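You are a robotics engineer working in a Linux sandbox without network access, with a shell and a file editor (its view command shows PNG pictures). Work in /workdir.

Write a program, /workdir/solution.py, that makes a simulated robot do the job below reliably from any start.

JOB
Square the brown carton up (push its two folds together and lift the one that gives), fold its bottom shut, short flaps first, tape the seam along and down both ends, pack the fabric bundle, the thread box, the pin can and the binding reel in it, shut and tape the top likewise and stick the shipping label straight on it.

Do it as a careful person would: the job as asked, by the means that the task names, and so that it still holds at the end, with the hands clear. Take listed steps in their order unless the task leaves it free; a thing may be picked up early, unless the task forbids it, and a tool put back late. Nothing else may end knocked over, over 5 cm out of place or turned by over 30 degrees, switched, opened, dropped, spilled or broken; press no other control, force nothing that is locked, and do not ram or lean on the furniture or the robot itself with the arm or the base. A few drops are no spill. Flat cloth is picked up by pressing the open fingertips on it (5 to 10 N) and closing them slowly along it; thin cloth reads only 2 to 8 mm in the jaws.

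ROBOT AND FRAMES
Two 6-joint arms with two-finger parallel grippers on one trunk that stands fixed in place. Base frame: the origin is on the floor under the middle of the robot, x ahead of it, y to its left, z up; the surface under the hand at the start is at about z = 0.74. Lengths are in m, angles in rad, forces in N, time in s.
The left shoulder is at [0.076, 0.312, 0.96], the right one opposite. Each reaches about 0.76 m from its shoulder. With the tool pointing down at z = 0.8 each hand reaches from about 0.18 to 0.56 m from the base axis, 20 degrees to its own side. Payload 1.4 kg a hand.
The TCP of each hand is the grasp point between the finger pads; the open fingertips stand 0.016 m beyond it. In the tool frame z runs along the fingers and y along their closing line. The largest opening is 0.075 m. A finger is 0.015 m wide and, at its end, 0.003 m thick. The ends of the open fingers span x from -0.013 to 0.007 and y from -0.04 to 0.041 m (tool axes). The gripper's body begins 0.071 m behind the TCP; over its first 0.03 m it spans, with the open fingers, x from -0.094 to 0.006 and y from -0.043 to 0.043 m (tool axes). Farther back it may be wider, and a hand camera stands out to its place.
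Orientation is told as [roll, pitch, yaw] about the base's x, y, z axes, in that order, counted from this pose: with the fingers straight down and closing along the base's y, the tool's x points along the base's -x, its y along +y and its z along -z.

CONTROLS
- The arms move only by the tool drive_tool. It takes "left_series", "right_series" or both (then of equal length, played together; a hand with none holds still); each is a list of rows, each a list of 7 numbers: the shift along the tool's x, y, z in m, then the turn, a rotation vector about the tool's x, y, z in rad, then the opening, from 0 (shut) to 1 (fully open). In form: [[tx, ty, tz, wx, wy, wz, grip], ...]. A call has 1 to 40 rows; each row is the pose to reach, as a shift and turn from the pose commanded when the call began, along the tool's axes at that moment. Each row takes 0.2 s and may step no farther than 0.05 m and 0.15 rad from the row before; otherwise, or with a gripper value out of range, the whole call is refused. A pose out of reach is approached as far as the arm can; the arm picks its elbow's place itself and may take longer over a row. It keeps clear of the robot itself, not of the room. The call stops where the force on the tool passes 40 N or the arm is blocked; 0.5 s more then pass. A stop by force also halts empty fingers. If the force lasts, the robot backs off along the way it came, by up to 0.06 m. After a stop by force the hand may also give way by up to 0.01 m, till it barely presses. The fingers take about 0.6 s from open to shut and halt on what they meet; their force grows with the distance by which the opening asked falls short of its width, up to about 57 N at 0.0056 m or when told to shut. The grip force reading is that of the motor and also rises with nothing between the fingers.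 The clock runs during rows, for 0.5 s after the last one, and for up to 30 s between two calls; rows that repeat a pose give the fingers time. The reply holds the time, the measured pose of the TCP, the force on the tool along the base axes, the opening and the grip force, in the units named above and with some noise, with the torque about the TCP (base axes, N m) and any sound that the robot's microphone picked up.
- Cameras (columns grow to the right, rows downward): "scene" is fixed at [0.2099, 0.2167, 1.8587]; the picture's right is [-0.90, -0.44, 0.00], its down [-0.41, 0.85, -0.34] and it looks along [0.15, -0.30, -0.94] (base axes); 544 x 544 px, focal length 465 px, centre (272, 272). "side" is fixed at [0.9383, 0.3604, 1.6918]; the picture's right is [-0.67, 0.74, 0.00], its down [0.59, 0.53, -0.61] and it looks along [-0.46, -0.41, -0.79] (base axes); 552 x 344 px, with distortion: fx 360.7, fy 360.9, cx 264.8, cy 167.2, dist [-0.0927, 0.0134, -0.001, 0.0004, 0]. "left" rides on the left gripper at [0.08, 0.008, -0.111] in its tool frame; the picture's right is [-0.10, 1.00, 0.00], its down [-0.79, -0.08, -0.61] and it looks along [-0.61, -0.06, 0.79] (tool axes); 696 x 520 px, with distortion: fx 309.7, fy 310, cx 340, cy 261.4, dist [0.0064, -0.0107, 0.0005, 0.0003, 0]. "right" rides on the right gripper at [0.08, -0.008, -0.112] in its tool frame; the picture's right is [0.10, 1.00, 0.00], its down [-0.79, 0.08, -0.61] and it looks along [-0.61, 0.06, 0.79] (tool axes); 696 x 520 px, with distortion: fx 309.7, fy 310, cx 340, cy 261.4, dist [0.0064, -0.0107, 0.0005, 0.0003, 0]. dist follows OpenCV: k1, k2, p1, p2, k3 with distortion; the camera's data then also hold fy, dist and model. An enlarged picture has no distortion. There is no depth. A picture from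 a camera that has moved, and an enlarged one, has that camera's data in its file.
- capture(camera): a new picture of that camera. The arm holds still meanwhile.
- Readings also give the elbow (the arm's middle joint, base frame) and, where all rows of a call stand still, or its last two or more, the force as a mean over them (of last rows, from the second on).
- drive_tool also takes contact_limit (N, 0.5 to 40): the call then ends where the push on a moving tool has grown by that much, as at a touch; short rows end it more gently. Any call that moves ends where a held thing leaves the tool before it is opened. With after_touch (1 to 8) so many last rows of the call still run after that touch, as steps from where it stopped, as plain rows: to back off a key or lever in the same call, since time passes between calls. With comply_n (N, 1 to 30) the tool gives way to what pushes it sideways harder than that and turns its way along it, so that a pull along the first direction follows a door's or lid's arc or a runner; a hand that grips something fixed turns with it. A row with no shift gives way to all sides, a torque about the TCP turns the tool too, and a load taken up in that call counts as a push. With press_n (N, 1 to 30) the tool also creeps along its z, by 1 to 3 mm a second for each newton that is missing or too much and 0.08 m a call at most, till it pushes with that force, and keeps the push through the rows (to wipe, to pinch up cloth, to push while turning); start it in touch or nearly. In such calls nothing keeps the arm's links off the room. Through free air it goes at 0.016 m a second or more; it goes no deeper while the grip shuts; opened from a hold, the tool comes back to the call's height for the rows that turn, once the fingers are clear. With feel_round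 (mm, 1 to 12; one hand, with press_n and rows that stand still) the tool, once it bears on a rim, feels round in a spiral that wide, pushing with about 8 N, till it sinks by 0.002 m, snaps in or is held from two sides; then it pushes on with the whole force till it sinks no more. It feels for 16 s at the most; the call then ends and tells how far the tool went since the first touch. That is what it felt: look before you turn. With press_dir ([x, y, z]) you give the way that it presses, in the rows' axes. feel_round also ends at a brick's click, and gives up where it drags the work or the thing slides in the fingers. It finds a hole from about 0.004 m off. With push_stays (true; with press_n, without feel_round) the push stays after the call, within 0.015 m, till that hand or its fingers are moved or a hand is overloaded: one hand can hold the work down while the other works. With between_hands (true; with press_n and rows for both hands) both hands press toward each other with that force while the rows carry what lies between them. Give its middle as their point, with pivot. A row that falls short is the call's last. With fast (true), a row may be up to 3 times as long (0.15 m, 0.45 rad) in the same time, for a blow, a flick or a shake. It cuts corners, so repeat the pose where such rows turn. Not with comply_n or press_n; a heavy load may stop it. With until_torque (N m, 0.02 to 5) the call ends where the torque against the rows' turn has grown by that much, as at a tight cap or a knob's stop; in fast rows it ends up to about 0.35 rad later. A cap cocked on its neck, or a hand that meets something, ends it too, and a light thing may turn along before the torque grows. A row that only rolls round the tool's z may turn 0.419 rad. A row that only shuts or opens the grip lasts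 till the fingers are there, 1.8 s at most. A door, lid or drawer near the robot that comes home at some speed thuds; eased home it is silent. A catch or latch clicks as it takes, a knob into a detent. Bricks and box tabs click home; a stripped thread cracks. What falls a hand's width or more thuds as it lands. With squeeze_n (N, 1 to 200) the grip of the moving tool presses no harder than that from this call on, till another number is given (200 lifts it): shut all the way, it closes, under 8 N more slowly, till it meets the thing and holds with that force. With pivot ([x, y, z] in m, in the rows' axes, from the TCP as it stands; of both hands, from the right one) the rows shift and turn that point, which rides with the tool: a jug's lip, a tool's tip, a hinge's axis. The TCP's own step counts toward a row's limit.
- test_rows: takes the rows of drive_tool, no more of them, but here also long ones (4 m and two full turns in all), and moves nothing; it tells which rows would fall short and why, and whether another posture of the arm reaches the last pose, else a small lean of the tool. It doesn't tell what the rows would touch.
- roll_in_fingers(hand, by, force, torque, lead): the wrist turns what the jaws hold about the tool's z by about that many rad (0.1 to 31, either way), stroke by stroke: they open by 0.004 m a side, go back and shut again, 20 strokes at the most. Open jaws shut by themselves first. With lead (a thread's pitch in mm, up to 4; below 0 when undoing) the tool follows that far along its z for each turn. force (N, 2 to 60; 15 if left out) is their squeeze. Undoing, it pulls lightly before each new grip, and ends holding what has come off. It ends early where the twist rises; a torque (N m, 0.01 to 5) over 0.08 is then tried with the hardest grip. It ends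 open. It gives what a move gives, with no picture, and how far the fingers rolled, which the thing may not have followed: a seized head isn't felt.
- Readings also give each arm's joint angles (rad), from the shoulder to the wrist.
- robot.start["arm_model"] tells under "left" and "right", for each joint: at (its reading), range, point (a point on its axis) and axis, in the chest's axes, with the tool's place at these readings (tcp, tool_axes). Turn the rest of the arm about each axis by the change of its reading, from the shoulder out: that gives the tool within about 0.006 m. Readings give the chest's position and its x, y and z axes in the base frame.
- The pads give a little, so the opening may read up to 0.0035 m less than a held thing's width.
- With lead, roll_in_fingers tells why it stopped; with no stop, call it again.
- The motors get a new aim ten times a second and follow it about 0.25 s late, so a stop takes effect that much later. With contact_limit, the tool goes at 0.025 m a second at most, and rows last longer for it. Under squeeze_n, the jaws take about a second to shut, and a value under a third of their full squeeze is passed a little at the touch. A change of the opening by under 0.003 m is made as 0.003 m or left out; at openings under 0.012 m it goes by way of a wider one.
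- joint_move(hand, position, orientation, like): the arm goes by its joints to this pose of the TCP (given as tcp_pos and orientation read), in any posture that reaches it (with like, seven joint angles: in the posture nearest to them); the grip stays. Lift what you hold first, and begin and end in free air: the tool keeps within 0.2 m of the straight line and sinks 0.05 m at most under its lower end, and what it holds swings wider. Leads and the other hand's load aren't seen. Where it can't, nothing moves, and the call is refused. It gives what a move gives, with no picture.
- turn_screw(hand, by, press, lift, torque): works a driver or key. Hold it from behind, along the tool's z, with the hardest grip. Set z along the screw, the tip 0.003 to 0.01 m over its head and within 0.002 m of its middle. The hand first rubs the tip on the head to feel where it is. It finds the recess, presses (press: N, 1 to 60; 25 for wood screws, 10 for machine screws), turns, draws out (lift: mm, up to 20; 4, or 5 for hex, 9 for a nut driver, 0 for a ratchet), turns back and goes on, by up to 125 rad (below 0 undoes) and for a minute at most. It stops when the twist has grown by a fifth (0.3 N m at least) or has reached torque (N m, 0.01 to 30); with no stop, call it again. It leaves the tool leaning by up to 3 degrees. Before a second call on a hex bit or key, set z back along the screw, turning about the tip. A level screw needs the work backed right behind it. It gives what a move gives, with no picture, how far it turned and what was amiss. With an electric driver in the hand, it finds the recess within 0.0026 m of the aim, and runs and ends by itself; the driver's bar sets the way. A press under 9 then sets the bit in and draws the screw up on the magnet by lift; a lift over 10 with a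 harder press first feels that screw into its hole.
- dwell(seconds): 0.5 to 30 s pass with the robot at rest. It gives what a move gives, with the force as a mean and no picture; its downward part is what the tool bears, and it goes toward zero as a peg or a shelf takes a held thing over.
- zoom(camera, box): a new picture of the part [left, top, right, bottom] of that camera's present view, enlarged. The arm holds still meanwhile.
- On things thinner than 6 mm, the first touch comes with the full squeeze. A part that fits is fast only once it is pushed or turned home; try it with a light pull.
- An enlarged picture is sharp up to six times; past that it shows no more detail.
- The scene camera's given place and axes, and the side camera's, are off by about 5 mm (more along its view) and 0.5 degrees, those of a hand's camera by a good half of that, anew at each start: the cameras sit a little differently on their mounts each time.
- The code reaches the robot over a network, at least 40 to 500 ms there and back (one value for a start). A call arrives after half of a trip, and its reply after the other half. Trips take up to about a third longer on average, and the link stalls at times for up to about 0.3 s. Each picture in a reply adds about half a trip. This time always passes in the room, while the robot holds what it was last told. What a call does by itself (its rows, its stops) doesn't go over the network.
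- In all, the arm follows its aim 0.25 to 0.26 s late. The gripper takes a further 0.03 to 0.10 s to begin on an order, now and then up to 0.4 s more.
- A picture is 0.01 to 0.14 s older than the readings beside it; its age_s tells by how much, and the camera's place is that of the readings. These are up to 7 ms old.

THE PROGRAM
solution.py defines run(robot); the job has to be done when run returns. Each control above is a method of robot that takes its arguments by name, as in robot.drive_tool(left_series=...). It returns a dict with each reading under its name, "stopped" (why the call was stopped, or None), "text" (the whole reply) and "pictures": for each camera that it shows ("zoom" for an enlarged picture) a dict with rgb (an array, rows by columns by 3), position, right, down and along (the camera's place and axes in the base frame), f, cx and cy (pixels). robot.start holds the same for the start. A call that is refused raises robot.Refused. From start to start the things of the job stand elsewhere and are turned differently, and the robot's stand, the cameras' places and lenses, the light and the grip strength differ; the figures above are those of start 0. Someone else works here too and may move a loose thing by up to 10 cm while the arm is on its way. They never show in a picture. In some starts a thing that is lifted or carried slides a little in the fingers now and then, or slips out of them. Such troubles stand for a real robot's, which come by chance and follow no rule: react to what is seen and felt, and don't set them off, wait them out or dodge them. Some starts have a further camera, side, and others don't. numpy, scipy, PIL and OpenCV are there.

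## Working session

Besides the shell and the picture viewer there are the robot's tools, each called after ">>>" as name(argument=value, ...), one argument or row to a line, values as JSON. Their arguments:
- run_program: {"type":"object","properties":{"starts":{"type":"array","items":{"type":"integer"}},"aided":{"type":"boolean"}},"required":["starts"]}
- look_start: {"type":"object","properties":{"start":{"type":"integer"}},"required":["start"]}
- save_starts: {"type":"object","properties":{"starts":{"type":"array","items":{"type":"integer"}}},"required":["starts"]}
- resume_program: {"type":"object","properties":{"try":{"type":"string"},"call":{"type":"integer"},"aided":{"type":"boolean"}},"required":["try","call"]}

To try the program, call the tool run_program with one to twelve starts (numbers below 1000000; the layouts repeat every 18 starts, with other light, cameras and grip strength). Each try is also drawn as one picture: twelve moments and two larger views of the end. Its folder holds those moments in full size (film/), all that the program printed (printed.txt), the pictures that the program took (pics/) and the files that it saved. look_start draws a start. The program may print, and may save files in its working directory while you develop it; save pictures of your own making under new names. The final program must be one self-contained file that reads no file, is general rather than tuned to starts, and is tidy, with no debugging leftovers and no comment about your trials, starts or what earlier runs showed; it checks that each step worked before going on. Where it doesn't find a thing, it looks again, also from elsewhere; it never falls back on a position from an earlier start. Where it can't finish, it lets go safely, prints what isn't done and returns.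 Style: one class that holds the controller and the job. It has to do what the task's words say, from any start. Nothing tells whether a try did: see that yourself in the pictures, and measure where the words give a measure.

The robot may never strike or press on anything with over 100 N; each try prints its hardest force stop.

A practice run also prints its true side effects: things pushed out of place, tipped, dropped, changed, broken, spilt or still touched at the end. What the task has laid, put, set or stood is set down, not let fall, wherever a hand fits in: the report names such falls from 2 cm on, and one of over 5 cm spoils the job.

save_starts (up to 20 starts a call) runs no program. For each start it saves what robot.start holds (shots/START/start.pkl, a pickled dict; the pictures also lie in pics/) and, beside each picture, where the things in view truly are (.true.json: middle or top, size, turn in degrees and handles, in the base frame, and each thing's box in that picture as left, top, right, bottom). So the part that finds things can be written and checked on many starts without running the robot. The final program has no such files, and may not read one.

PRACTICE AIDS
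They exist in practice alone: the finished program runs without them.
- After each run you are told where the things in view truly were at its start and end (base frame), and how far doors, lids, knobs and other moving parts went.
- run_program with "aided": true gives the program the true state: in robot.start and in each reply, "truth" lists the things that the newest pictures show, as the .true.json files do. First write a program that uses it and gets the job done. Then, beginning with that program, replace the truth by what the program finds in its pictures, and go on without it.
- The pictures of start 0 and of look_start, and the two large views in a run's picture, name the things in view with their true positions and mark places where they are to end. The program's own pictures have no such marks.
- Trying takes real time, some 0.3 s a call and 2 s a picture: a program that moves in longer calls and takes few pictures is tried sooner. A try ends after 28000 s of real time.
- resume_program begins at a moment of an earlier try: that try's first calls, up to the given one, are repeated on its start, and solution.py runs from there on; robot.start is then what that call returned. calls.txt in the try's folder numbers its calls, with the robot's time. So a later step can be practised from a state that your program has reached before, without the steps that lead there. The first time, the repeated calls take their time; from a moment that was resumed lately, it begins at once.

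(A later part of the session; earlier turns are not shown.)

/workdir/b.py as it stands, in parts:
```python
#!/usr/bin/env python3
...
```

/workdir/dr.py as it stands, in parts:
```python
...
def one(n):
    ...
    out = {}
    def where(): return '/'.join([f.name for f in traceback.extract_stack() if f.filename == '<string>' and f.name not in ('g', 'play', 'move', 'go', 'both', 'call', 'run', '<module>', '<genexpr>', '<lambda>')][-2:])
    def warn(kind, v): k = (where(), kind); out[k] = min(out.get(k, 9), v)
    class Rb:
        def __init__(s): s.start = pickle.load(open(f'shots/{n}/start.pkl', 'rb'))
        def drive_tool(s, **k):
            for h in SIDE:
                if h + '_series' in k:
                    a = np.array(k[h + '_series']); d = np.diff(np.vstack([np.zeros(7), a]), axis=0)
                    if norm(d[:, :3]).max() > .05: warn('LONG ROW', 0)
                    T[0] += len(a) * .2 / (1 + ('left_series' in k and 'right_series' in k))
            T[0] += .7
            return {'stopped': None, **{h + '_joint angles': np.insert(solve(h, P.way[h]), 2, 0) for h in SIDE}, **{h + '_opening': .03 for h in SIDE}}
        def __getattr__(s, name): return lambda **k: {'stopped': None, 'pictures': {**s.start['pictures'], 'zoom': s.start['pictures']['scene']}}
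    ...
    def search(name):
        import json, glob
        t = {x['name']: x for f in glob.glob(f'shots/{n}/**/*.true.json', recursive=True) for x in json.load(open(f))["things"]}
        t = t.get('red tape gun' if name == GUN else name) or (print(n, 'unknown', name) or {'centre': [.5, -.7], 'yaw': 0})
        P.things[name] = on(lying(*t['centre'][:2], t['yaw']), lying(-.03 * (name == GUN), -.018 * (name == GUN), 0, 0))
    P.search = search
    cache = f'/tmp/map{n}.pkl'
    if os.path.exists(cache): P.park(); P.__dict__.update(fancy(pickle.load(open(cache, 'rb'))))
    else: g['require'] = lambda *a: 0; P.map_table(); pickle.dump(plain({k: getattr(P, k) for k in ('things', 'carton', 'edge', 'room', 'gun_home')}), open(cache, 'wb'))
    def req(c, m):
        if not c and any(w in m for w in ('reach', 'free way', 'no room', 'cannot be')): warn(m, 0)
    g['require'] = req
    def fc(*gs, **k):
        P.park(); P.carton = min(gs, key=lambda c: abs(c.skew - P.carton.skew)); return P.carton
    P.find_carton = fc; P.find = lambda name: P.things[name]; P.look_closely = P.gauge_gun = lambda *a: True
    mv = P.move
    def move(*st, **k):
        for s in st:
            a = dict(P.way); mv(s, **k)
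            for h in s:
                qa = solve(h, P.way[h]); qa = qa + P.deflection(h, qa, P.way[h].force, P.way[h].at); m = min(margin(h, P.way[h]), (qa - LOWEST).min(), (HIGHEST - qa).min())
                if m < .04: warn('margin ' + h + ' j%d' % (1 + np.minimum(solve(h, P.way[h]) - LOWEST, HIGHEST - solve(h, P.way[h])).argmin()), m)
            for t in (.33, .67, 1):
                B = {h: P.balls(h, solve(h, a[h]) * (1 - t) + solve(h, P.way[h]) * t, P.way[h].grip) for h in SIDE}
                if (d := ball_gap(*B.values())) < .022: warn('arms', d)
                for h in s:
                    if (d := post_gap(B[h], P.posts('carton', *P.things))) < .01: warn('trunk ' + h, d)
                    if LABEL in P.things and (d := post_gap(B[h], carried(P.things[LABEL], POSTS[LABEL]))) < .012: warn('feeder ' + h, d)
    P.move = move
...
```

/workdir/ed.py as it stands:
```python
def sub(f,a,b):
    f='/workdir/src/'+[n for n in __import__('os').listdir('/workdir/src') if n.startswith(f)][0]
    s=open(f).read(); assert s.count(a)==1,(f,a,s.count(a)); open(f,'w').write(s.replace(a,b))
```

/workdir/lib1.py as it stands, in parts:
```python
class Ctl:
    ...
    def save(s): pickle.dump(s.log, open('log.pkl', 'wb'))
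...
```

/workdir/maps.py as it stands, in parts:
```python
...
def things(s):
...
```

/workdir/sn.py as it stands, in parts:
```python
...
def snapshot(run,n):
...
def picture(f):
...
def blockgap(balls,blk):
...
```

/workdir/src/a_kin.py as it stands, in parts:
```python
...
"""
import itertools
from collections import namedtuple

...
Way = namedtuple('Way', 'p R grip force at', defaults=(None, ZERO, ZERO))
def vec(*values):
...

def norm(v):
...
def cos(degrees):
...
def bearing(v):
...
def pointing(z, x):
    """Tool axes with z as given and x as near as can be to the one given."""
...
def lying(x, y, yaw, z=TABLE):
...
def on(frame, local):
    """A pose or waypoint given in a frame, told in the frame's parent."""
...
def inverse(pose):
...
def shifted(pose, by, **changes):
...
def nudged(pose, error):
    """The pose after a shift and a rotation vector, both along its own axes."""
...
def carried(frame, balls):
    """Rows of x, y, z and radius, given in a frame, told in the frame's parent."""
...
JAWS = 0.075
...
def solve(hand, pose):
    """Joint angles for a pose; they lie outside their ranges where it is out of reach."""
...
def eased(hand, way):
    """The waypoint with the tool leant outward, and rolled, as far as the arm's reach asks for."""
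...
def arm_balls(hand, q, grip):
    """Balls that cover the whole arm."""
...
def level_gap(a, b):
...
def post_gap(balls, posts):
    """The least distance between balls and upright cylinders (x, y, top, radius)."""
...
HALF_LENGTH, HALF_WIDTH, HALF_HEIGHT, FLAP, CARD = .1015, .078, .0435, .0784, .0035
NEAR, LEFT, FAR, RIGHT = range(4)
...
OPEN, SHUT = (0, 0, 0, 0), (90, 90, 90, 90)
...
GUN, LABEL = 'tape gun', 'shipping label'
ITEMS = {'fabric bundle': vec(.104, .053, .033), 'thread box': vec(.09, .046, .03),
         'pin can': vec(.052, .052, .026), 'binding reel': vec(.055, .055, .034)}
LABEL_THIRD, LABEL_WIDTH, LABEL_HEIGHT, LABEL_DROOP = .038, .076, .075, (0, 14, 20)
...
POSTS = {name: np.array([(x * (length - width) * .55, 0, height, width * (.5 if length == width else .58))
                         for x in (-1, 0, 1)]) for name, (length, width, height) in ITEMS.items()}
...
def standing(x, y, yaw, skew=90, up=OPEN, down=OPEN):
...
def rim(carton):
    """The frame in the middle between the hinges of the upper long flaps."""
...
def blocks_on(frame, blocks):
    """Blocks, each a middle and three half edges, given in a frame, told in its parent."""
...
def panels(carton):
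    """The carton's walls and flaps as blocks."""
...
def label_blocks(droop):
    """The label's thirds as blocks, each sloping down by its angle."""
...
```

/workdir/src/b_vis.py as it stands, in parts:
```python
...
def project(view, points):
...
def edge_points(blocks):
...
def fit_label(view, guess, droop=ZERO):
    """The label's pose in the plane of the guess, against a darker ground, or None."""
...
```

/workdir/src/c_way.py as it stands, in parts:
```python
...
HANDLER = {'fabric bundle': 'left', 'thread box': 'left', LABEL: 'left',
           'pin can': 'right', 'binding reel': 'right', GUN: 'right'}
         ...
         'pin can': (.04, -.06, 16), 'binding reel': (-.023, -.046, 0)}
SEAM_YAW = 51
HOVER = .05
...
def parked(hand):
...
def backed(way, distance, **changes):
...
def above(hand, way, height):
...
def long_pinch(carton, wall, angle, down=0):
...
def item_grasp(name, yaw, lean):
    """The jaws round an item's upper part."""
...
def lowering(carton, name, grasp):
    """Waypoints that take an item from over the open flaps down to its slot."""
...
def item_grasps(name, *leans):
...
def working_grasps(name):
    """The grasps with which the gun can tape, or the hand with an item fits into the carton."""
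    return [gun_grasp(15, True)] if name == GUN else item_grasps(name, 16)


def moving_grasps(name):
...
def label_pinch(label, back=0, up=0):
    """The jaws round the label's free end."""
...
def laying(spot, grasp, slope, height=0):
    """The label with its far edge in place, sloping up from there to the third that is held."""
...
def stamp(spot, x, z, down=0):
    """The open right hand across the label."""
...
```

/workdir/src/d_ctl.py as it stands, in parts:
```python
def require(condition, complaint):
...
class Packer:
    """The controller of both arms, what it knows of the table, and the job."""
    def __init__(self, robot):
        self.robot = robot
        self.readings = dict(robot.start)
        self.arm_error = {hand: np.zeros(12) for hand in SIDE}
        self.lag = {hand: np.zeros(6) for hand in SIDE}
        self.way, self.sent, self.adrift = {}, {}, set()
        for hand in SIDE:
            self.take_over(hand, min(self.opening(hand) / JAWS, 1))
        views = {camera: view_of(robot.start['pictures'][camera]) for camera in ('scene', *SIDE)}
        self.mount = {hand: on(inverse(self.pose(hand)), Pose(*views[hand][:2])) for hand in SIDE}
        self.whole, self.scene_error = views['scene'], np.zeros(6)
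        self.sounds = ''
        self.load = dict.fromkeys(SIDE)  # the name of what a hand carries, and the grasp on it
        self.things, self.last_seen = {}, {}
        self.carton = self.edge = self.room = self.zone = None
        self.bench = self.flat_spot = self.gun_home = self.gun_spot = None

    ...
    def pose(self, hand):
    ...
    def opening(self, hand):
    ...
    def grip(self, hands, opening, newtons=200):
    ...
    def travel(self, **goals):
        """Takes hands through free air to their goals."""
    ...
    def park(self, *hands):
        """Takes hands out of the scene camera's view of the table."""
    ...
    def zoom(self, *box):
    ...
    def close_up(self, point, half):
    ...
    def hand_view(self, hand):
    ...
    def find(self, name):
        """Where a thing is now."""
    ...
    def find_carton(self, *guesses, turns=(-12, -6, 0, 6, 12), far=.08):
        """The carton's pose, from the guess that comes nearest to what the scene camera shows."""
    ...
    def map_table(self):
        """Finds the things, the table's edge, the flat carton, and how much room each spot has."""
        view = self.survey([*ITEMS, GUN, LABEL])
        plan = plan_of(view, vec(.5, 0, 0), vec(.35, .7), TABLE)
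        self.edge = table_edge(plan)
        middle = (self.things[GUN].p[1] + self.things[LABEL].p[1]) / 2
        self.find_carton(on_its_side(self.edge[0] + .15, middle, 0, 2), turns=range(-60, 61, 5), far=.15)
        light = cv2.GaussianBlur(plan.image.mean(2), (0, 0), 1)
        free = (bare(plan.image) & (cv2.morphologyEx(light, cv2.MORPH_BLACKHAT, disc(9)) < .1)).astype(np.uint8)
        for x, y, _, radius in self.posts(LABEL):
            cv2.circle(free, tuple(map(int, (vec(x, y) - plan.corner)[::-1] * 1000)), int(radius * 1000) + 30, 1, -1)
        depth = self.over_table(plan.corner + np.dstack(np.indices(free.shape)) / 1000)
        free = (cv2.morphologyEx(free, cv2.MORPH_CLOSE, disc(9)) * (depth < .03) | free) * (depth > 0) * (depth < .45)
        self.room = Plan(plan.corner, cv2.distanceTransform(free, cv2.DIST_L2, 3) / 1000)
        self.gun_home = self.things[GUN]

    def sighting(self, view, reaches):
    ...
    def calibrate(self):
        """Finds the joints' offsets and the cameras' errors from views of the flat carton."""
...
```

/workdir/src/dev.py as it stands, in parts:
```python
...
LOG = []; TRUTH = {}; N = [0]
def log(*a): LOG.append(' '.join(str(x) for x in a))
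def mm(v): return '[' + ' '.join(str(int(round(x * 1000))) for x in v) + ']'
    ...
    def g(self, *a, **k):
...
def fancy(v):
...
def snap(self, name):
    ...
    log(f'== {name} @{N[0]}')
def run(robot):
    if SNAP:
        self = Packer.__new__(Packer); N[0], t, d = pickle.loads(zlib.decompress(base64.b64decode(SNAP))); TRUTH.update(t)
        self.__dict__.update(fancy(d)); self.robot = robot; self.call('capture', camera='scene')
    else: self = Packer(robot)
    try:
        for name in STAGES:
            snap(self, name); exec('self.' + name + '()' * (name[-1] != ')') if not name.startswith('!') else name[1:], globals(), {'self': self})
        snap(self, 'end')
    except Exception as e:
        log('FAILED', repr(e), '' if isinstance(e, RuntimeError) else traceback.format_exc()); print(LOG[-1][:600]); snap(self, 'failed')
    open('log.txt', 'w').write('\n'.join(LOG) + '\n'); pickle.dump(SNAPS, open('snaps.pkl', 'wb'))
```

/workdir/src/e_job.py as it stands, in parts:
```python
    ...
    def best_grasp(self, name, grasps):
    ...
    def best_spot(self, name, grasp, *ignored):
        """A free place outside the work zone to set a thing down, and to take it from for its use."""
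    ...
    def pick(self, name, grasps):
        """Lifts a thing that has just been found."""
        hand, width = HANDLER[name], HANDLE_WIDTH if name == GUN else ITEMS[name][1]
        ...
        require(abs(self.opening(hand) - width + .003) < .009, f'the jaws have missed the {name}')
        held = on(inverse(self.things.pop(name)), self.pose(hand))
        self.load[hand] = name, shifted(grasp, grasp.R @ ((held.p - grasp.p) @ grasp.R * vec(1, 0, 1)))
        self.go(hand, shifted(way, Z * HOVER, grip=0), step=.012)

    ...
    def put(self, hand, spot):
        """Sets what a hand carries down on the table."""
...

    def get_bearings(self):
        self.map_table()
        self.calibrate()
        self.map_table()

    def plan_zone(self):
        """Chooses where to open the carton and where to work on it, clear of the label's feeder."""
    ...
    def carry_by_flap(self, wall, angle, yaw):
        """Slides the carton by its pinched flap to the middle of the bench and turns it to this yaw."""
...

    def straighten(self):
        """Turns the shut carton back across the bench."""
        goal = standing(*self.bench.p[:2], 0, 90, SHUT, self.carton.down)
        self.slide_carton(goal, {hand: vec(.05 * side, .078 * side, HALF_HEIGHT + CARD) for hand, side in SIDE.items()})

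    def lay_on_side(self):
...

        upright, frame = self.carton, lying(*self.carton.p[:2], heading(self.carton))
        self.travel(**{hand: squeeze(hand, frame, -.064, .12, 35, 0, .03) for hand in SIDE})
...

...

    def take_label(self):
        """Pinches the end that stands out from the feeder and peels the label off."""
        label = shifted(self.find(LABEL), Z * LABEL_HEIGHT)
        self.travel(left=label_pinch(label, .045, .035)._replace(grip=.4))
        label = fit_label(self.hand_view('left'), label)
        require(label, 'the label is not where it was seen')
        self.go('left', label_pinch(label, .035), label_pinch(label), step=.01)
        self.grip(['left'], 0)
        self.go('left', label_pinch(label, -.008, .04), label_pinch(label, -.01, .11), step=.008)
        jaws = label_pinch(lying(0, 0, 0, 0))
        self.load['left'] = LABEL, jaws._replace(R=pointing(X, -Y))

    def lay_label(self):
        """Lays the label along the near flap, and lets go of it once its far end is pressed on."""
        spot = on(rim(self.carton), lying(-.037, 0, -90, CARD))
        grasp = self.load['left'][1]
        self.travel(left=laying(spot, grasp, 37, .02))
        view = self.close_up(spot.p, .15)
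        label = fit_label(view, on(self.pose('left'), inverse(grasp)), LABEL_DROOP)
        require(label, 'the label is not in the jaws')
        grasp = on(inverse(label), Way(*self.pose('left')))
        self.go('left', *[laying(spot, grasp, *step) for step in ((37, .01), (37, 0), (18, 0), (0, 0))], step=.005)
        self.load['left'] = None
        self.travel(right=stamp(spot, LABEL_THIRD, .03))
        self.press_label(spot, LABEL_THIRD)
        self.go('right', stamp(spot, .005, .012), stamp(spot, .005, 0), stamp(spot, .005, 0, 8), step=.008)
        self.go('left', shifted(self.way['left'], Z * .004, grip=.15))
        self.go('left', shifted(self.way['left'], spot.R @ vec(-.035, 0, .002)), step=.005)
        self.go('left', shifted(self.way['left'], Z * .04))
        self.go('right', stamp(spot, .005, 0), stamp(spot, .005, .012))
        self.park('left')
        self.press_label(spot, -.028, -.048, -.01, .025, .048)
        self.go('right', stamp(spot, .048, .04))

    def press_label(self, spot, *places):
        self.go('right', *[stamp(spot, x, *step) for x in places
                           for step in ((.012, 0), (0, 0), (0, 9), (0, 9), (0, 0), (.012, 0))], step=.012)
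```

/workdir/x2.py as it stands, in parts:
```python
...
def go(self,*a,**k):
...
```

View /workdir/v/a.png

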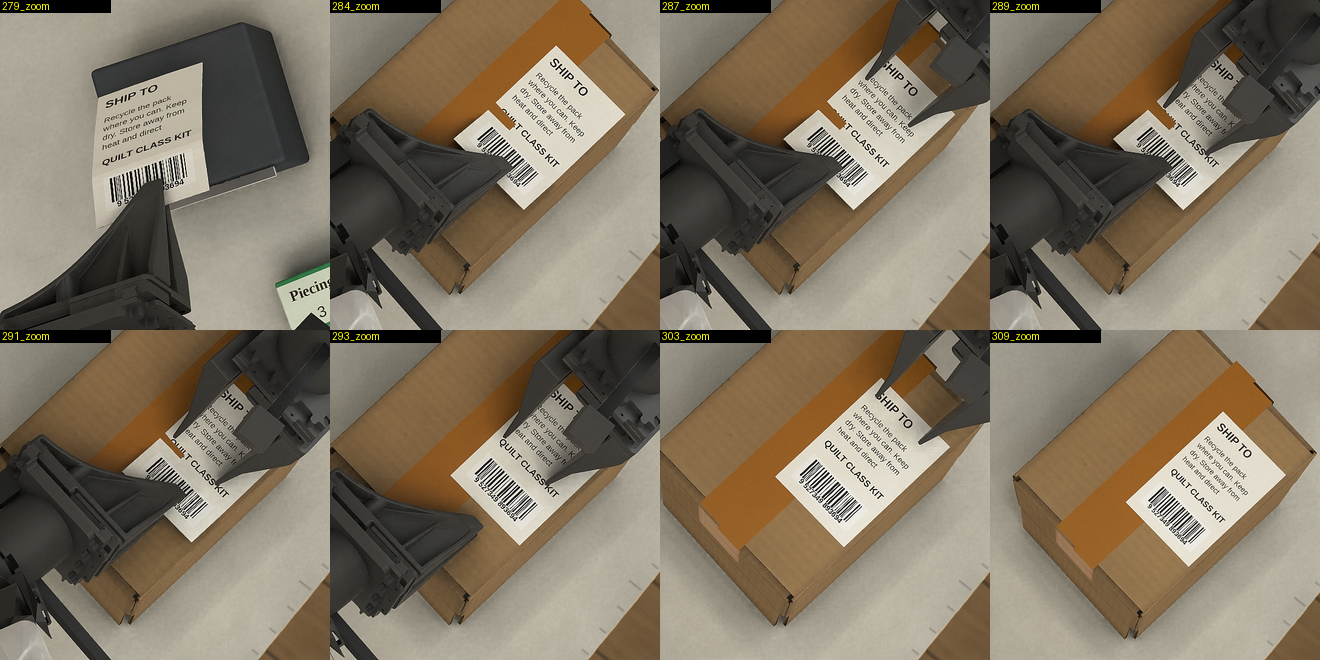

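```bash
cd /workdir; export OMP_NUM_THREADS=1; ls runs/076_start1/pics | grep zoom.png | head -3; python3 - <<'E'
exec(open('sn.py').read())
P,t=snapshot('76_1',227)
v=nudged(picture(sorted(glob.glob('runs/076_start1/pics/*zoom.png'))[1]),P.scene_error)
jaws = label_pinch(lying(0, 0, 0, 0)); g=jaws._replace(R=pointing(X, -Y))
spot = on(rim(P.carton), lying(-.037, 0, -90, CARD)); G=on(laying(spot,g,37,.02),inverse(g))
im=(np.clip(v.image,0,1)*255).astype(np.uint8).copy()
for d in ((0,14,20),(0,20,25),(0,25,30),(0,30,36)):
    r=fit_label(v,G,d); print(d,r and (mm(on(inverse(G),r).p),bearing(on(inverse(G),r).R[:,0])))
for p in project(v,edge_points(blocks_on(G,label_blocks((0,20,25))))): cv2.circle(im,tuple(map(int,p)),1,(255,0,0),-1)
cv2.circle(im,tuple(map(int,project(v,laying(spot,g,37,.02).p))),3,(0,255,0),-1)
Image.fromarray(im).save('v/a.png')
E
sed -n 1,134p src/b_vis.py
```

```text
279_zoom.png
282_zoom.png
284_zoom.png
(0, 14, 20) ('[-13 7 0]', np.float64(0.8891954063025469))
(0, 20, 25) ('[-6 7 0]', np.float64(1.243258524107896))
(0, 25, 30) ('[2 8 0]', np.float64(1.5478826003361394))
(0, 30, 36) ('[11 8 0]', np.float64(1.9058989002612867))


# ---------------------------------------------------------------- pictures

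# A picture, balanced so that the table is white, with its camera's pose (right, down, along) and lens.
View = namedtuple('View', 'p R focal centre bend image')
# A picture redrawn as seen from straight above: rows run along x and columns along y, 1 mm apart.
Plan = namedtuple('Plan', 'corner image')

CORNERS = np.array([(1, *signs) for signs in itertools.product((-1, 1), repeat=3)])
EDGE_MARKS = [(np.insert(vec(1, *signs), axis, t), np.eye(4)[axis]) for axis, count in ((1, 18), (2, 8))
              for signs in itertools.product((-1, 1), repeat=2) for t in np.linspace(-.9, .9, count)]
OPEN_TIPS = np.array([(.007, -.039, .001), (.007, .039, .001)])
EDGE_POINTS, EDGE_RUNS = np.array(EDGE_MARKS).swapaxes(0, 1)


def table_colour(rgb):
    pixels = rgb[::4, ::4].reshape(-1, 3).astype(float)
    grey = pixels[np.ptp(pixels, axis=1) < .22 * pixels.max(1)]
    if len(grey) < 50:
        return np.full(3, 180.)
    return np.median(grey[grey.sum(1) >= .7 * np.percentile(grey.sum(1), 90)], axis=0)


def view_of(picture):
    rgb = np.asarray(picture['rgb'])
    axes = Rotation.from_matrix(np.column_stack([picture[k] for k in ('right', 'down', 'along')])).as_matrix()
    return View(vec(*picture['position']), axes, vec(picture['f'], picture.get('fy', picture['f'])),
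                vec(picture['cx'], picture['cy']) - .5, tuple(picture.get('dist', (0, 0)))[:2],
                (rgb / table_colour(rgb)).astype(np.float32))


def project(view, points):
    local = (points - view.p) @ view.R
    flat = np.clip(local[..., :2] / np.maximum(local[..., 2:], 1e-3), -1.5, 1.5)
    square = (flat ** 2).sum(-1, keepdims=True)
    return flat * (1 + view.bend[0] * square + view.bend[1] * square ** 2) * view.focal + view.centre


def ground(view, pixels, z):
    """Where the rays through these pixels meet the level z."""
    flat = (pixels - view.centre) / view.focal
    rays = np.concatenate([flat, np.ones_like(flat[..., :1])], -1) @ view.R.T
    return view.p + rays * (z - view.p[2]) / np.minimum(rays[..., 2:], -1e-3)


def sample(image, pixels, order=1, outside=0):
    return map_coordinates(image, [pixels[..., 1], pixels[..., 0]], order=order, cval=outside)


def plan_of(view, middle, half, z):
    corner = middle[:2] - half
    x, y = np.meshgrid(*[c + np.arange(round(h * 2000)) / 1000 for c, h in zip(corner, half)], indexing='ij')
    pixels = project(view, np.stack([x, y, np.full_like(x, z)], -1)).astype(np.float32)
    return Plan(corner, cv2.remap(view.image, pixels, None, cv2.INTER_LINEAR))


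def shares(image):
    """The shares of red, green and blue in each pixel, and its brightness."""
    smooth = cv2.GaussianBlur(image, (0, 0), .8)
    total = smooth.sum(2) + .05
    return (*np.moveaxis(smooth, 2, 0) / total, total / 3)


def brownness(image):
    r, g, b, _ = shares(image)
    return np.clip(np.minimum(r - g, g - b) / .07 - .15, 0, 1)


def bare(image):
    r, g, b, light = shares(image)
    return (np.ptp([r, g, b], axis=0) < .05) & (light > .62)


def disc(diameter):
    return cv2.getStructuringElement(cv2.MORPH_ELLIPSE, (diameter, diameter))


def patches(plan, mask, bridge=3):
    """The pose, with x along the longer side, and the size of the rectangle round each patch."""
    mask = cv2.morphologyEx(mask.astype(np.uint8), cv2.MORPH_OPEN, np.ones((2, 2)))
    count, labels, stats, _ = cv2.connectedComponentsWithStats(cv2.dilate(mask, disc(bridge)))
    for i in range(1, count):
        if stats[i, cv2.CC_STAT_AREA] > 300:
            points = np.argwhere((labels == i) & (mask > 0)).astype(np.float32) - .5
            middle, size, angle = cv2.minAreaRect(points)
            pose = lying(*(plan.corner + vec(*middle) / 1000), angle + 90 * (size[1] > size[0]))
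            yield pose, vec(max(size), min(size)) / 1000


def patch_like(plan, mask, size, bridge=3, slack=.022):
    """The pose of the patch that has about this size, or None."""
    misfits = [(abs(found - size[:2] - .003).max(), pose) for pose, found in patches(plan, mask, bridge)]
    misfit, pose = min(misfits, key=lambda pair: pair[0], default=(1, None))
    return pose if misfit < slack else None


def bright_disc(plan, radius):
    """The pose of a printed disc that is brighter than what lies all round it, or None."""
    light = cv2.GaussianBlur(plan.image[..., 1], (0, 0), 1)
    score = np.zeros_like(light)
    for angle in range(0, 360, 10):
        inner, outer = (np.roll(light, (-round(r * cos(angle)), -round(r * sin(angle))), (0, 1))
                        for r in (radius * 1000 - 2.5, radius * 1000 + 2.5))
        score += np.clip((inner - outer) / .06, -1, 1) / 36
    score *= cv2.erode(light, disc(25)) < .85 * cv2.dilate(light, disc(25))
    score *= cv2.blur(plan.image.min(2), (31, 31)) > .75
    score = cv2.GaussianBlur(score, (0, 0), 1)
    best = np.unravel_index(score.argmax(), score.shape)
    return lying(*(plan.corner + vec(*best) / 1000), 0) if score[best] > .7 else None


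def detect_item(name, view, middle, half, floor=TABLE):
    size = ITEMS[name]
    if name == 'binding reel':
        return bright_disc(plan_of(view, middle, half, floor + size[2]), size[0] / 2)
    plan = plan_of(view, middle, half, floor + size[2] * (1 if name == 'fabric bundle' else .55))
    r, g, b, light = shares(plan.image)
    if name == 'fabric bundle':
        return patch_like(plan, (b - g > .025) & (r - g > .08) & (r > b) & (light > .55), size, 51)
    if name == 'thread box':
        return patch_like(plan, g - np.maximum(r, b) > .025, size, 45)
    return patch_like(plan, b - np.maximum(r, g) > .06, size, 15, .014)


def detect_gun(view, middle, half):
    def red_part(z, size):
        plan = plan_of(view, middle, half, TABLE + z)
        r, g, b, _ = shares(plan.image)
        return patch_like(plan, (r - np.maximum(g, b) > .2) & (abs(g - b) < .08), size, slack=.018)

    hub, handle = red_part(.055, vec(.073, .073)), red_part(GUN_MIDDLE, vec(.13, .03))
    if hub is None or handle is None:
        return None
```

View /workdir/v/a.png

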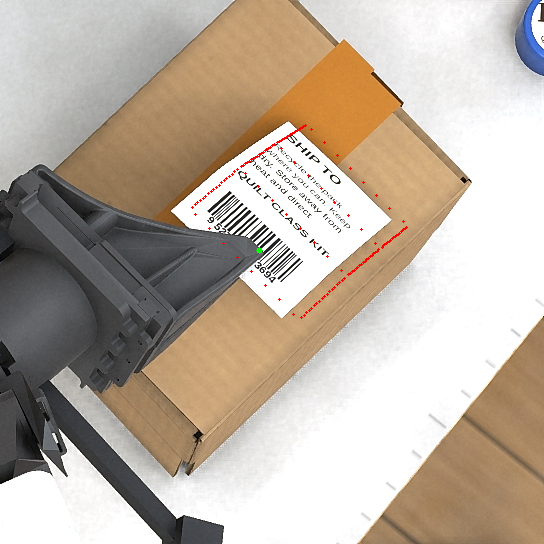

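```bash
cd /workdir && python3 - <<'E'
from ed import sub
sub('a',"(0, 14, 20)","(0, 20, 25)")
s=open('src/e_job.py').read(); s=s[:s.index("    def take_label(self):")]
s+='''    def take_label(self):
        """Pinches the end that stands out from the feeder and peels the label off."""
        label = shifted(self.find(LABEL), Z * LABEL_HEIGHT)
        self.travel(left=label_pinch(label, .045, .035)._replace(grip=.4))
        label = fit_label(self.hand_view('left'), label)
        require(label, 'the label is not where it was seen')
        self.go('left', label_pinch(label, .035), label_pinch(label, .004), step=.01)
        self.grip(['left'], 0)
        self.load['left'] = LABEL, label_pinch(lying(0, 0, 0, 0))._replace(R=pointing(X, -Y))
        self.go('left', label_pinch(label, -.006, .04), label_pinch(label, -.01, .11), step=.008)

    def label_spot(self):
        return on(rim(self.carton), lying(-.037, 0, -90, CARD))

    def lay_label(self):
        """Lays the label along the near flap, and lets go of it while the right hand holds it down."""
        self.straighten(LABEL_YAW)
        if not self.load['left']:
            self.take_label()
        spot, grasp = self.label_spot(), self.load['left'][1]
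        self.travel(left=laying(spot, grasp, 42, .02))
        label = fit_label(self.close_up(spot.p, .15), on(self.pose('left'), inverse(grasp)), LABEL_DROOP)
        self.load['left'] = None
        require(label, 'the label is not in the jaws')
        grasp = on(inverse(label), Way(*self.pose('left')))
        self.go('left', *[laying(spot, grasp, *step) for step in ((42, .01), (42, 0), (20, 0), (0, 0))], step=.005)
        self.travel(right=stamp(spot, LABEL_THIRD, .03))
        self.go('right', *stamps(spot, LABEL_THIRD, .008)[:-2], step=.01)
        self.go('left', shifted(self.way['left'], Z * .004, grip=.15))
        self.go('left', shifted(self.way['left'], spot.R @ vec(-.04, 0, .002)), step=.005)
        self.move({'left': shifted(self.way['left'], Z * .04), 'right': stamp(spot, .008, .03)})
        self.park('left')

    def press_label(self):
        spot = self.label_spot()
        self.travel(right=stamp(spot, 0, .03))
        self.go('right', *stamps(spot, -.01, -.029, -.047, .027, .047), stamp(spot, .047, .04), step=.012)
        self.find_carton(self.carton)
        spot = self.label_spot()
        label = fit_label(self.close_up(spot.p, .15), spot)
        require(label and label.R[:, 0] @ spot.R[:, 0] > cos(5), 'the label does not lie straight on the carton')

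    def let_go(self):
        """Takes both hands off what they touch, sets down what they carry, and parks them."""
        for hand in ('right', 'left'):
            way = Way(*self.pose(hand))
            if norm(way.p - parked(hand).p) > .05:
                if not self.load[hand]:
                    self.go(hand, way._replace(grip=min(self.opening(hand) / JAWS + .2, 1)))
                self.go(hand, above(hand, way, .05) if self.load[hand] else eased(hand, backed(way, .06)))
        for hand, load in self.load.items():
            if load and load[0] != LABEL:
                self.put(hand, self.taken_from[hand])
        self.park()

    def attempt(self, step, *arguments):
        """Does a step; when it fails, lets go, looks at the carton again and begins the step anew."""
        for tries_left in (3, 2, 1, 0):
            try:
                if tries_left < 3:
                    self.let_go()
                    if self.carton:
                        self.find_carton(self.carton)
                return step(*arguments)
            except (RuntimeError, self.robot.Refused):
                if not tries_left:
                    raise

    def work(self):
        shut = [(self.fold_short_flaps,), (self.fold_far_flap,), (self.fold_near_flap,)]
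        job = {'square the carton up': [(self.map_table,), (self.calibrate,), (self.map_table,), (self.make_room,),
                                        (self.open_carton,), (self.erect,), (self.square,)],
               'fold its bottom shut': shut,
               'tape its bottom': [(self.tape,)],
               'pack it': [(self.lay_on_side,), (self.stand_on_bottom,), *[(self.pack, name) for name in ITEMS]],
               'shut its top': shut,
               'tape its top': [(self.tape,)],
               'stick the label on': [(self.lay_label,), (self.press_label,)]}
        try:
            for part, steps in list(job.items()):
                for step in steps:
                    self.attempt(*step)
                del job[part]
        except (RuntimeError, self.robot.Refused) as trouble:
            print(f'Stopped, as {trouble}. Still to do: {", ".join(job)}.')
            with contextlib.suppress(RuntimeError, self.robot.Refused):
                self.let_go()
'''
open('src/e_job.py','w').write(s)
sub('a',"import itertools\n","import contextlib\nimport itertools\n")
sub('c',"SEAM_YAW = 51","SEAM_YAW, LABEL_YAW = 51, 20")
open('src/c_way.py','a').write('''

def stamps(spot, *places):
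    """Waypoints that press the label on at these places along it."""
    return [stamp(spot, x, *step) for x in places for step in ((.012, 0), (0, 0), (0, 9), (0, 9), (0, 0), (.012, 0))]
''')
sub('e','''    def get_bearings(self):
        self.map_table()
        self.calibrate()
        self.map_table()

''','')
sub('e','''    def straighten(self):
        """Turns the shut carton back across the bench."""
        goal = standing(*self.bench.p[:2], 0, 90, SHUT, self.carton.down)''','''    def straighten(self, yaw):
        """Turns the shut carton back across the bench."""
        goal = standing(*self.bench.p[:2], yaw, 90, SHUT, self.carton.down)''')
sub('e',"        upright, frame = self.carton,","        self.straighten(0)\n        upright, frame = self.carton,")
sub('e',"        held = on(inverse(self.things.pop(name)), self.pose(hand))\n","        self.taken_from[hand] = self.things.pop(name)\n        held = on(inverse(self.taken_from[hand]), self.pose(hand))\n")
sub('d',"self.things, self.last_seen = {}, {}","self.things, self.last_seen, self.taken_from = {}, {}, {}")
sub('d',"self.flat_spot = self.gun_home = self.gun_spot","self.flat_spot = self.gun_spot")
sub('d',"        self.gun_home = self.things[GUN]\n","")
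sub('dev',"""def run(robot):
""","""_att = Packer.attempt
def attempt(self, step, *a):
    def logged(*a):
        snap(self, step.__name__ + ''.join(f'({x!r})' for x in a))
        try: return step(*a)
        except Exception as e: log('FAILED', repr(e)); print(step.__name__, N[0], str(e)[:150]); raise
    if SKIP[0]:
        if SKIP[0][0] == step.__name__ and (len(SKIP[0]) == 1 or a == SKIP[0][1:]): SKIP[1] -= 1
        if SKIP[1]: return
        SKIP[0] = None
    if step.__name__ == STOP[0]: raise StopIteration
    return _att(self, logged, *a)
Packer.attempt = attempt; SKIP = [None, 1]; STOP = [None]
def job(self, first=None, nth=1, stop=None):
    SKIP[:] = (first,) if isinstance(first, str) else first, nth; STOP[0] = stop
    try: self.work()
    except StopIteration: pass
def run(robot):
""")
E
sed -n 50,80p dr.py; cat l.py; export OMP_NUM_THREADS=1; python3 - <<'E'
exec(open('sn.py').read())
names=[w+p for w in 'NLFR' for p in ('wall','top','bot')]
for cy in (-.02,-.07):
 c=standing(.455,cy,0,down=SHUT)
 for lean in (16,13,10):
  o=''
  for name in ITEMS:
    h=HANDLER[name]; g=item_grasp(name,0,lean); w=lowering(c,name,g)[-1]
    B=arm_balls(h,solve(h,w),ITEMS[name][1]/JAWS); G=dict(zip(names,[round(blockgap(B,blk).min()*1000) for blk in panels(c)]))
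    o+=f" {name[:3]} L{G['Ltop']} R{G['Rtop']} N{G['Ntop']} F{G['Ftop']} |"
  print(cy,lean,o)
E
```

```text
    P.move = move
    if os.path.exists('dr_patch.py'): exec(open('dr_patch.py').read(), g, {'P': P})
    try:
        for name in args[0].split(';'): exec('self.' + name + '()' * (name[-1] != ')') if name[0] != '!' else name[1:], g, {'self': P})
    except Exception as e: out[('EXC', traceback.format_exc()[-400:])] = 0
    return '\n'.join([l for l in LOG if V or 'SPOT' in l or 'ZONE' in l] * ('-q' not in os.environ.get('Q', '')) + [f'{n}: {T[0]:.0f}s ' + '; '.join(f'{k[0]} {k[1]} {v:.3f}' for k, v in out.items())])
if __name__ == '__main__':
    from multiprocessing import Pool
    with Pool(2, maxtasksperchild=1) as p:
        for r in p.imap(one, [int(a) for a in args[1:]] or range(18)): print(r)
#!/usr/bin/env python3
"""l.py RUN [from] [to]: the log without repeated carton states"""
import sys,re,glob
a=sys.argv[1:]; lo=int(a[1]) if len(a)>1 else 0; hi=int(a[2]) if len(a)>2 else 9999
r,*st=a[0].split('_')
for f in sorted(glob.glob(f'/workdir/runs/{int(r):03d}_start{st[0] if st else "*"}/log.txt')):
    last=None; n=0
    for l in open(f):
        m=re.match(r'(\d+) |== .* @(\d+)',l); n=int(m[1] or m[2]) if m else n
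        if not lo<=n<=hi or re.match(r'\d+ travel( +[lr]\[1[67]\d -?5[34]\d \d+\] e\S+ \S+ \S+ r\d o\S+)+ (C|$)',l): continue
        l=l.replace(' lb90 rb90 fb90 bb90',' sb90')
        m=list(re.finditer(r'C\[[^]]*\] y\S+ t\d+ s\d+( [lrfbs][bt]-?\d+)*',l))
        if m:
            if m[-1][0]==last: l=l.replace(last,'')
            last=m[-1][0]
        print(re.sub(' +',' ',l.rstrip())[:200])
-0.02 16  fab L4 R-1 N40 F3 | thr L7 R-9 N2 F30 | pin L5 R0 N42 F2 | bin L-6 R12 N0 F22 |
-0.02 13  fab L2 R5 N44 F2 | thr L5 R-4 N4 F26 | pin L17 R-1 N42 F2 | bin L5 R9 N0 F24 |
-0.02 10  fab L-1 R15 N45 F3 | thr L3 R7 N4 F28 | pin L28 R1 N42 F3 | bin L16 R8 N0 F27 |
-0.07 16  fab L-9 R14 N20 F11 | thr L1 R15 N-5 F59 | pin L10 R0 N42 F2 | bin L-3 R12 N0 F19 |
-0.07 13  fab L-6 R20 N24 F10 | thr L1 R20 N-4 F57 | pin L22 R-1 N42 F2 | bin L8 R9 N0 F22 |
-0.07 10  fab L-3 R24 N33 F8 | thr L0 R26 N-2 F54 | pin L33 R1 N42 F3 | bin L19 R8 N1 F25 |
```

```bash
cd /workdir && export OMP_NUM_THREADS=1; python3 - <<'E'
from ed import sub
sub('c',"item_grasps(name, 16)","item_grasps(name, 11)")
s=open('dr.py').read()
s=s.replace(", 'gun_home')",")").replace("    mv = P.move\n","    g['fit_label'] = lambda v, guess, *a: guess; g['taped_share'] = lambda *a: 1; P.last_seen['carton'] = None\n    mv = P.move\n")
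s=s.replace("if LABEL in P.things and (d","if LABEL in P.things and 'take_label' not in where() and (d").replace("'<lambda>')","'<lambda>', 'logged', 'attempt', 'work', 'job')")
open('dr.py','w').write(s)
E
ls dr_patch.py; time Q=-q python3 dr.py '!job(self,"make_room")' | cut -c1-420
```

```text
0: 4s EXC )' * (name[-1] != ')') if name[0] != '!' else name[1:], g, {'self': P})
                                    ~~~~^^^^^^^^^^^^^^^^^^^^^^^^^^^^^^^^^^^^^^^^^^^^^^^^^^^^^^^^^^^^^^^^^^^^^^^^^^^^^^^^^^^^^^^^^^^
  File "<string>", line 1, in <module>
  File "<string>", line 1812, in job
  File "<string>", line 1715, in work
TypeError: catching classes that do not inherit from BaseException is not allowed
 0.000
1: 4s EXC )' * (name[-1] != ')') if name[0] != '!' else name[1:], g, {'self': P})
                                    ~~~~^^^^^^^^^^^^^^^^^^^^^^^^^^^^^^^^^^^^^^^^^^^^^^^^^^^^^^^^^^^^^^^^^^^^^^^^^^^^^^^^^^^^^^^^^^^
  File "<string>", line 1, in <module>
  File "<string>", line 1812, in job
  File "<string>", line 1715, in work
TypeError: catching classes that do not inherit from BaseException is not allowed
 0.000
2: 3s EXC )' * (name[-1] != ')') if name[0] != '!' else name[1:], g, {'self': P})
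                                    ~~~~^^^^^^^^^^^^^^^^^^^^^^^^^^^^^^^^^^^^^^^^^^^^^^^^^^^^^^^^^^^^^^^^^^^^^^^^^^^^^^^^^^^^^^^^^^^
  File "<string>", line 1, in <module>
  File "<string>", line 1812, in job
  File "<string>", line 1715, in work
TypeError: catching classes that do not inherit from BaseException is not allowed
 0.000
3: 3s EXC )' * (name[-1] != ')') if name[0] != '!' else name[1:], g, {'self': P})
                                    ~~~~^^^^^^^^^^^^^^^^^^^^^^^^^^^^^^^^^^^^^^^^^^^^^^^^^^^^^^^^^^^^^^^^^^^^^^^^^^^^^^^^^^^^^^^^^^^
  File "<string>", line 1, in <module>
  File "<string>", line 1812, in job
  File "<string>", line 1715, in work
TypeError: catching classes that do not inherit from BaseException is not allowed
 0.000
4: 4s EXC )' * (name[-1] != ')') if name[0] != '!' else name[1:], g, {'self': P})
                                    ~~~~^^^^^^^^^^^^^^^^^^^^^^^^^^^^^^^^^^^^^^^^^^^^^^^^^^^^^^^^^^^^^^^^^^^^^^^^^^^^^^^^^^^^^^^^^^^
  File "<string>", line 1, in <module>
  File "<string>", line 1812, in job
  File "<string>", line 1715, in work
TypeError: catching classes that do not inherit from BaseException is not allowed
 0.000
5: 2s EXC )' * (name[-1] != ')') if name[0] != '!' else name[1:], g, {'self': P})
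                                    ~~~~^^^^^^^^^^^^^^^^^^^^^^^^^^^^^^^^^^^^^^^^^^^^^^^^^^^^^^^^^^^^^^^^^^^^^^^^^^^^^^^^^^^^^^^^^^^
  File "<string>", line 1, in <module>
  File "<string>", line 1812, in job
  File "<string>", line 1715, in work
TypeError: catching classes that do not inherit from BaseException is not allowed
 0.000
6: 4s EXC )' * (name[-1] != ')') if name[0] != '!' else name[1:], g, {'self': P})
                                    ~~~~^^^^^^^^^^^^^^^^^^^^^^^^^^^^^^^^^^^^^^^^^^^^^^^^^^^^^^^^^^^^^^^^^^^^^^^^^^^^^^^^^^^^^^^^^^^
  File "<string>", line 1, in <module>
  File "<string>", line 1812, in job
  File "<string>", line 1715, in work
TypeError: catching classes that do not inherit from BaseException is not allowed
 0.000
7: 4s EXC )' * (name[-1] != ')') if name[0] != '!' else name[1:], g, {'self': P})
                                    ~~~~^^^^^^^^^^^^^^^^^^^^^^^^^^^^^^^^^^^^^^^^^^^^^^^^^^^^^^^^^^^^^^^^^^^^^^^^^^^^^^^^^^^^^^^^^^^
  File "<string>", line 1, in <module>
  File "<string>", line 1812, in job
  File "<string>", line 1715, in work
TypeError: catching classes that do not inherit from BaseException is not allowed
 0.000
8: 4s EXC )' * (name[-1] != ')') if name[0] != '!' else name[1:], g, {'self': P})
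                                    ~~~~^^^^^^^^^^^^^^^^^^^^^^^^^^^^^^^^^^^^^^^^^^^^^^^^^^^^^^^^^^^^^^^^^^^^^^^^^^^^^^^^^^^^^^^^^^^
  File "<string>", line 1, in <module>
  File "<string>", line 1812, in job
  File "<string>", line 1715, in work
TypeError: catching classes that do not inherit from BaseException is not allowed
 0.000
9: 3s EXC )' * (name[-1] != ')') if name[0] != '!' else name[1:], g, {'self': P})
                                    ~~~~^^^^^^^^^^^^^^^^^^^^^^^^^^^^^^^^^^^^^^^^^^^^^^^^^^^^^^^^^^^^^^^^^^^^^^^^^^^^^^^^^^^^^^^^^^^
  File "<string>", line 1, in <module>
  File "<string>", line 1812, in job
  File "<string>", line 1715, in work
TypeError: catching classes that do not inherit from BaseException is not allowed
 0.000
10: 4s EXC )' * (name[-1] != ')') if name[0] != '!' else name[1:], g, {'self': P})
                                    ~~~~^^^^^^^^^^^^^^^^^^^^^^^^^^^^^^^^^^^^^^^^^^^^^^^^^^^^^^^^^^^^^^^^^^^^^^^^^^^^^^^^^^^^^^^^^^^
  File "<string>", line 1, in <module>
  File "<string>", line 1812, in job
  File "<string>", line 1715, in work
TypeError: catching classes that do not inherit from BaseException is not allowed
 0.000
11: 4s EXC )' * (name[-1] != ')') if name[0] != '!' else name[1:], g, {'self': P})
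                                    ~~~~^^^^^^^^^^^^^^^^^^^^^^^^^^^^^^^^^^^^^^^^^^^^^^^^^^^^^^^^^^^^^^^^^^^^^^^^^^^^^^^^^^^^^^^^^^^
  File "<string>", line 1, in <module>
  File "<string>", line 1812, in job
  File "<string>", line 1715, in work
TypeError: catching classes that do not inherit from BaseException is not allowed
 0.000
12: 3s EXC )' * (name[-1] != ')') if name[0] != '!' else name[1:], g, {'self': P})
                                    ~~~~^^^^^^^^^^^^^^^^^^^^^^^^^^^^^^^^^^^^^^^^^^^^^^^^^^^^^^^^^^^^^^^^^^^^^^^^^^^^^^^^^^^^^^^^^^^
  File "<string>", line 1, in <module>
  File "<string>", line 1812, in job
  File "<string>", line 1715, in work
TypeError: catching classes that do not inherit from BaseException is not allowed
 0.000
13: 3s EXC )' * (name[-1] != ')') if name[0] != '!' else name[1:], g, {'self': P})
                                    ~~~~^^^^^^^^^^^^^^^^^^^^^^^^^^^^^^^^^^^^^^^^^^^^^^^^^^^^^^^^^^^^^^^^^^^^^^^^^^^^^^^^^^^^^^^^^^^
  File "<string>", line 1, in <module>
  File "<string>", line 1812, in job
  File "<string>", line 1715, in work
TypeError: catching classes that do not inherit from BaseException is not allowed
 0.000
14: 4s EXC )' * (name[-1] != ')') if name[0] != '!' else name[1:], g, {'self': P})
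                                    ~~~~^^^^^^^^^^^^^^^^^^^^^^^^^^^^^^^^^^^^^^^^^^^^^^^^^^^^^^^^^^^^^^^^^^^^^^^^^^^^^^^^^^^^^^^^^^^
  File "<string>", line 1, in <module>
  File "<string>", line 1812, in job
  File "<string>", line 1715, in work
TypeError: catching classes that do not inherit from BaseException is not allowed
 0.000
15: 3s EXC )' * (name[-1] != ')') if name[0] != '!' else name[1:], g, {'self': P})
                                    ~~~~^^^^^^^^^^^^^^^^^^^^^^^^^^^^^^^^^^^^^^^^^^^^^^^^^^^^^^^^^^^^^^^^^^^^^^^^^^^^^^^^^^^^^^^^^^^
  File "<string>", line 1, in <module>
  File "<string>", line 1812, in job
  File "<string>", line 1715, in work
TypeError: catching classes that do not inherit from BaseException is not allowed
 0.000
16: 4s EXC )' * (name[-1] != ')') if name[0] != '!' else name[1:], g, {'self': P})
                                    ~~~~^^^^^^^^^^^^^^^^^^^^^^^^^^^^^^^^^^^^^^^^^^^^^^^^^^^^^^^^^^^^^^^^^^^^^^^^^^^^^^^^^^^^^^^^^^^
  File "<string>", line 1, in <module>
  File "<string>", line 1812, in job
  File "<string>", line 1715, in work
TypeError: catching classes that do not inherit from BaseException is not allowed
 0.000
17: 4s EXC )' * (name[-1] != ')') if name[0] != '!' else name[1:], g, {'self': P})
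                                    ~~~~^^^^^^^^^^^^^^^^^^^^^^^^^^^^^^^^^^^^^^^^^^^^^^^^^^^^^^^^^^^^^^^^^^^^^^^^^^^^^^^^^^^^^^^^^^^
  File "<string>", line 1, in <module>
  File "<string>", line 1812, in job
  File "<string>", line 1715, in work
TypeError: catching classes that do not inherit from BaseException is not allowed
 0.000ls: cannot access 'dr_patch.py': No such file or directory

real	0m3.363s
user	0m5.906s
sys	0m0.629s
```

```bash
cd /workdir && export OMP_NUM_THREADS=1; sed -i "s/^    class Rb:/    class Rb:\n        Refused = OSError/; s/traceback.format_exc()\[-400:\]/repr(e) + str([f.name for f in traceback.extract_tb(e.__traceback__)][-3:])/" dr.py; Q=-q python3 dr.py '!job(self,"make_room")' 1 | cut -c1-420
```

```text
1: 4s EXC AttributeError("Can't get local object 'one.<locals>.<lambda>'")['attempt', 'logged', 'snap'] 0.000
1: 4s EXC AttributeError("Can't get local object 'one.<locals>.<lambda>'")['attempt', 'logged', 'snap'] 0.000
```

```bash
cd /workdir && export OMP_NUM_THREADS=1; sed -i "s/    g\['fit_label'\] = /    g['snap'] = lambda *a: 0; g['fit_label'] = /" dr.py; Q=-q python3 dr.py '!job(self,"make_room")' 1 | cut -c1-420 | tee /tmp/o; grep -q EXC /tmp/o || (time Q=-q python3 dr.py '!job(self,"make_room")' | cut -c1-420)
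```

```text
1: 941s end_tape/roll arms 0.018; fetch/pick feeder left 0.005
0: 950s end_tape/roll arms 0.018; fetch/pick feeder left 0.010; fold_far_flap feeder left 0.009; fold_far_flap/carry_by_flap feeder left -0.002; fold_far_flap/crease_long_flap feeder left -0.009; release_long_flap/grip feeder left 0.005
1: 941s end_tape/roll arms 0.018; fetch/pick feeder left 0.005
2: 1002s stand_up/travel margin right j3 0.010; end_tape/roll arms 0.018
3: 991s stand_up/travel trunk right 0.006; end_tape/roll arms 0.016
4: 939s end_tape/roll arms 0.018
5: 968s end_tape/roll arms 0.018
6: 964s stand_up/travel margin right j3 0.033; end_tape/roll arms 0.018
7: 1185s fetch/pick the tape gun cannot be grasped where it lies 0.000; pick/travel a pose is out of reach of the right hand 0.000; pick/travel margin right j6 -0.707; fetch/pick a pose is out of reach of the right hand 0.000; fetch/pick margin right j6 -0.708; pick/grip a pose is out of reach of the right hand 0.000; pick/grip margin right j6 -0.707; end_tape/roll arms 0.018; put/travel a pose is out of reach of the
8: 969s end_tape/roll arms 0.018; fetch/pick feeder left 0.009
9: 972s open_carton/push margin left j6 0.005; end_tape/roll arms 0.018; fold_far_flap/crease_long_flap feeder left 0.011
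10: 994s end_tape/roll arms 0.018
11: 1007s end_tape/roll arms 0.018
12: 974s end_tape/roll arms 0.018
13: 1004s end_tape/roll arms 0.018
14: 985s end_tape/roll arms 0.018
make_room 3 max() iterable argument is empty
15: 993s relocate/pick feeder left 0.011; pick/grip feeder left 0.011; end_tape/roll arms 0.018; fold_far_flap/carry_by_flap feeder left 0.010; fold_far_flap/crease_long_flap feeder left -0.002; release_long_flap/grip feeder left 0.009
16: 4s relocate/best_spot there is no room for the fabric bundle 0.000; EXC ValueError('max() iterable argument is empty')['relocate', 'g', 'best_spot'] 0.000
17: 990s relocate/pick feeder left 0.009; end_tape/roll arms 0.018
real	3m29.286s
user	6m42.253s
sys	0m0.880s
```

```bash
cd /workdir && export OMP_NUM_THREADS=1; python3 - <<'E'
from ed import sub
sub('e','''        self.bench = max((lying(.455, y, 0) for y in np.arange(-.1, -.015, .01)),
                         key=lambda bench: min(level_gap(carried(bench, tumble), feeder), .025) * 10 + bench.p[1])
''','''        self.bench = max((lying(.455, y, 0) for y in np.arange(-.11, -.015, .01)), key=bench_merit)
''')
sub('e','''        self.flat_spot = max((lying(x, y, 0) for x in np.arange(.43, .51, .01) for y in np.arange(-.14, .06, .01)),
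                             key=merit)''','''        def bench_merit(bench):
            crease = solve('left', long_pinch(standing(*bench.p[:2], CREASE_YAW, down=SHUT), FAR, 84))
            free = min(level_gap(carried(bench, tumble), feeder), post_gap(arm_balls('left', crease, 0), feeder) + .005)
            return min(free, .025) * 10 + bench.p[1]

        self.flat_spot = max((lying(x, y, 0) for x in np.arange(.43, .51, .01) for y in np.arange(-.14, .06, .01)),
                             key=merit)''')
sub('e',"self.carry_by_flap(FAR, 55, -7)","self.carry_by_flap(FAR, 55, CREASE_YAW)")
sub('c',"SEAM_YAW, LABEL_YAW = 51, 20","CREASE_YAW, SEAM_YAW, LABEL_YAW = -7, 51, 20")
E
cat > pl.py <<'E'
def draw(P,img=None):
    r=P.room; im=np.dstack([(np.minimum(r.image,.03)/.03*120+80*(r.image>0)).astype(np.uint8)]*3).copy() if img is None else img
    def circ(posts,col,t=1):
        for x,y,_,rad in posts: cv2.circle(im,tuple(map(int,(vec(x,y)-r.corner)[::-1]*1000)),int(rad*1000),col,t)
    if P.zone is not None: circ(P.zone,(255,255,0))
    for n,p in P.things.items(): circ(carried(p,POSTS[n]),(255,0,0),2)
    if P.gun_spot: circ(carried(P.gun_spot,POSTS[GUN]),(0,0,255),2)
    return im[::-1,::-1]
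E
python3 - <<'E'
exec(open('sn.py').read()); exec(open('pl.py').read())
ims=[]
for n in (7,16):
    P=Packer.__new__(Packer); P.__dict__.update(fancy(pickle.load(open(f'/tmp/map{n}.pkl','rb')))); P.gun_spot=None
    P.plan_zone(); P.gun_spot = P.best_spot(GUN, P.best_grasp(GUN, moving_grasps(GUN))[1], *ITEMS); ims.append(draw(P)[100:]); print(LOG[-2:],P.best_grasp(GUN, moving_grasps(GUN))[0])
Image.fromarray(np.hstack(ims)).resize((1400,300)).save('v/a.png')
E
```

```text
['  ZONE flat [480 10] bench [455 -20] edge [ 0.338 -0.2  ]', '  SPOT tape gun [600 -280] 20 3s'] 1
['  ZONE flat [470 10] bench [455 -20] edge [0.302 0.14 ]', '  SPOT tape gun [440 -420] 40 3s'] 1
```

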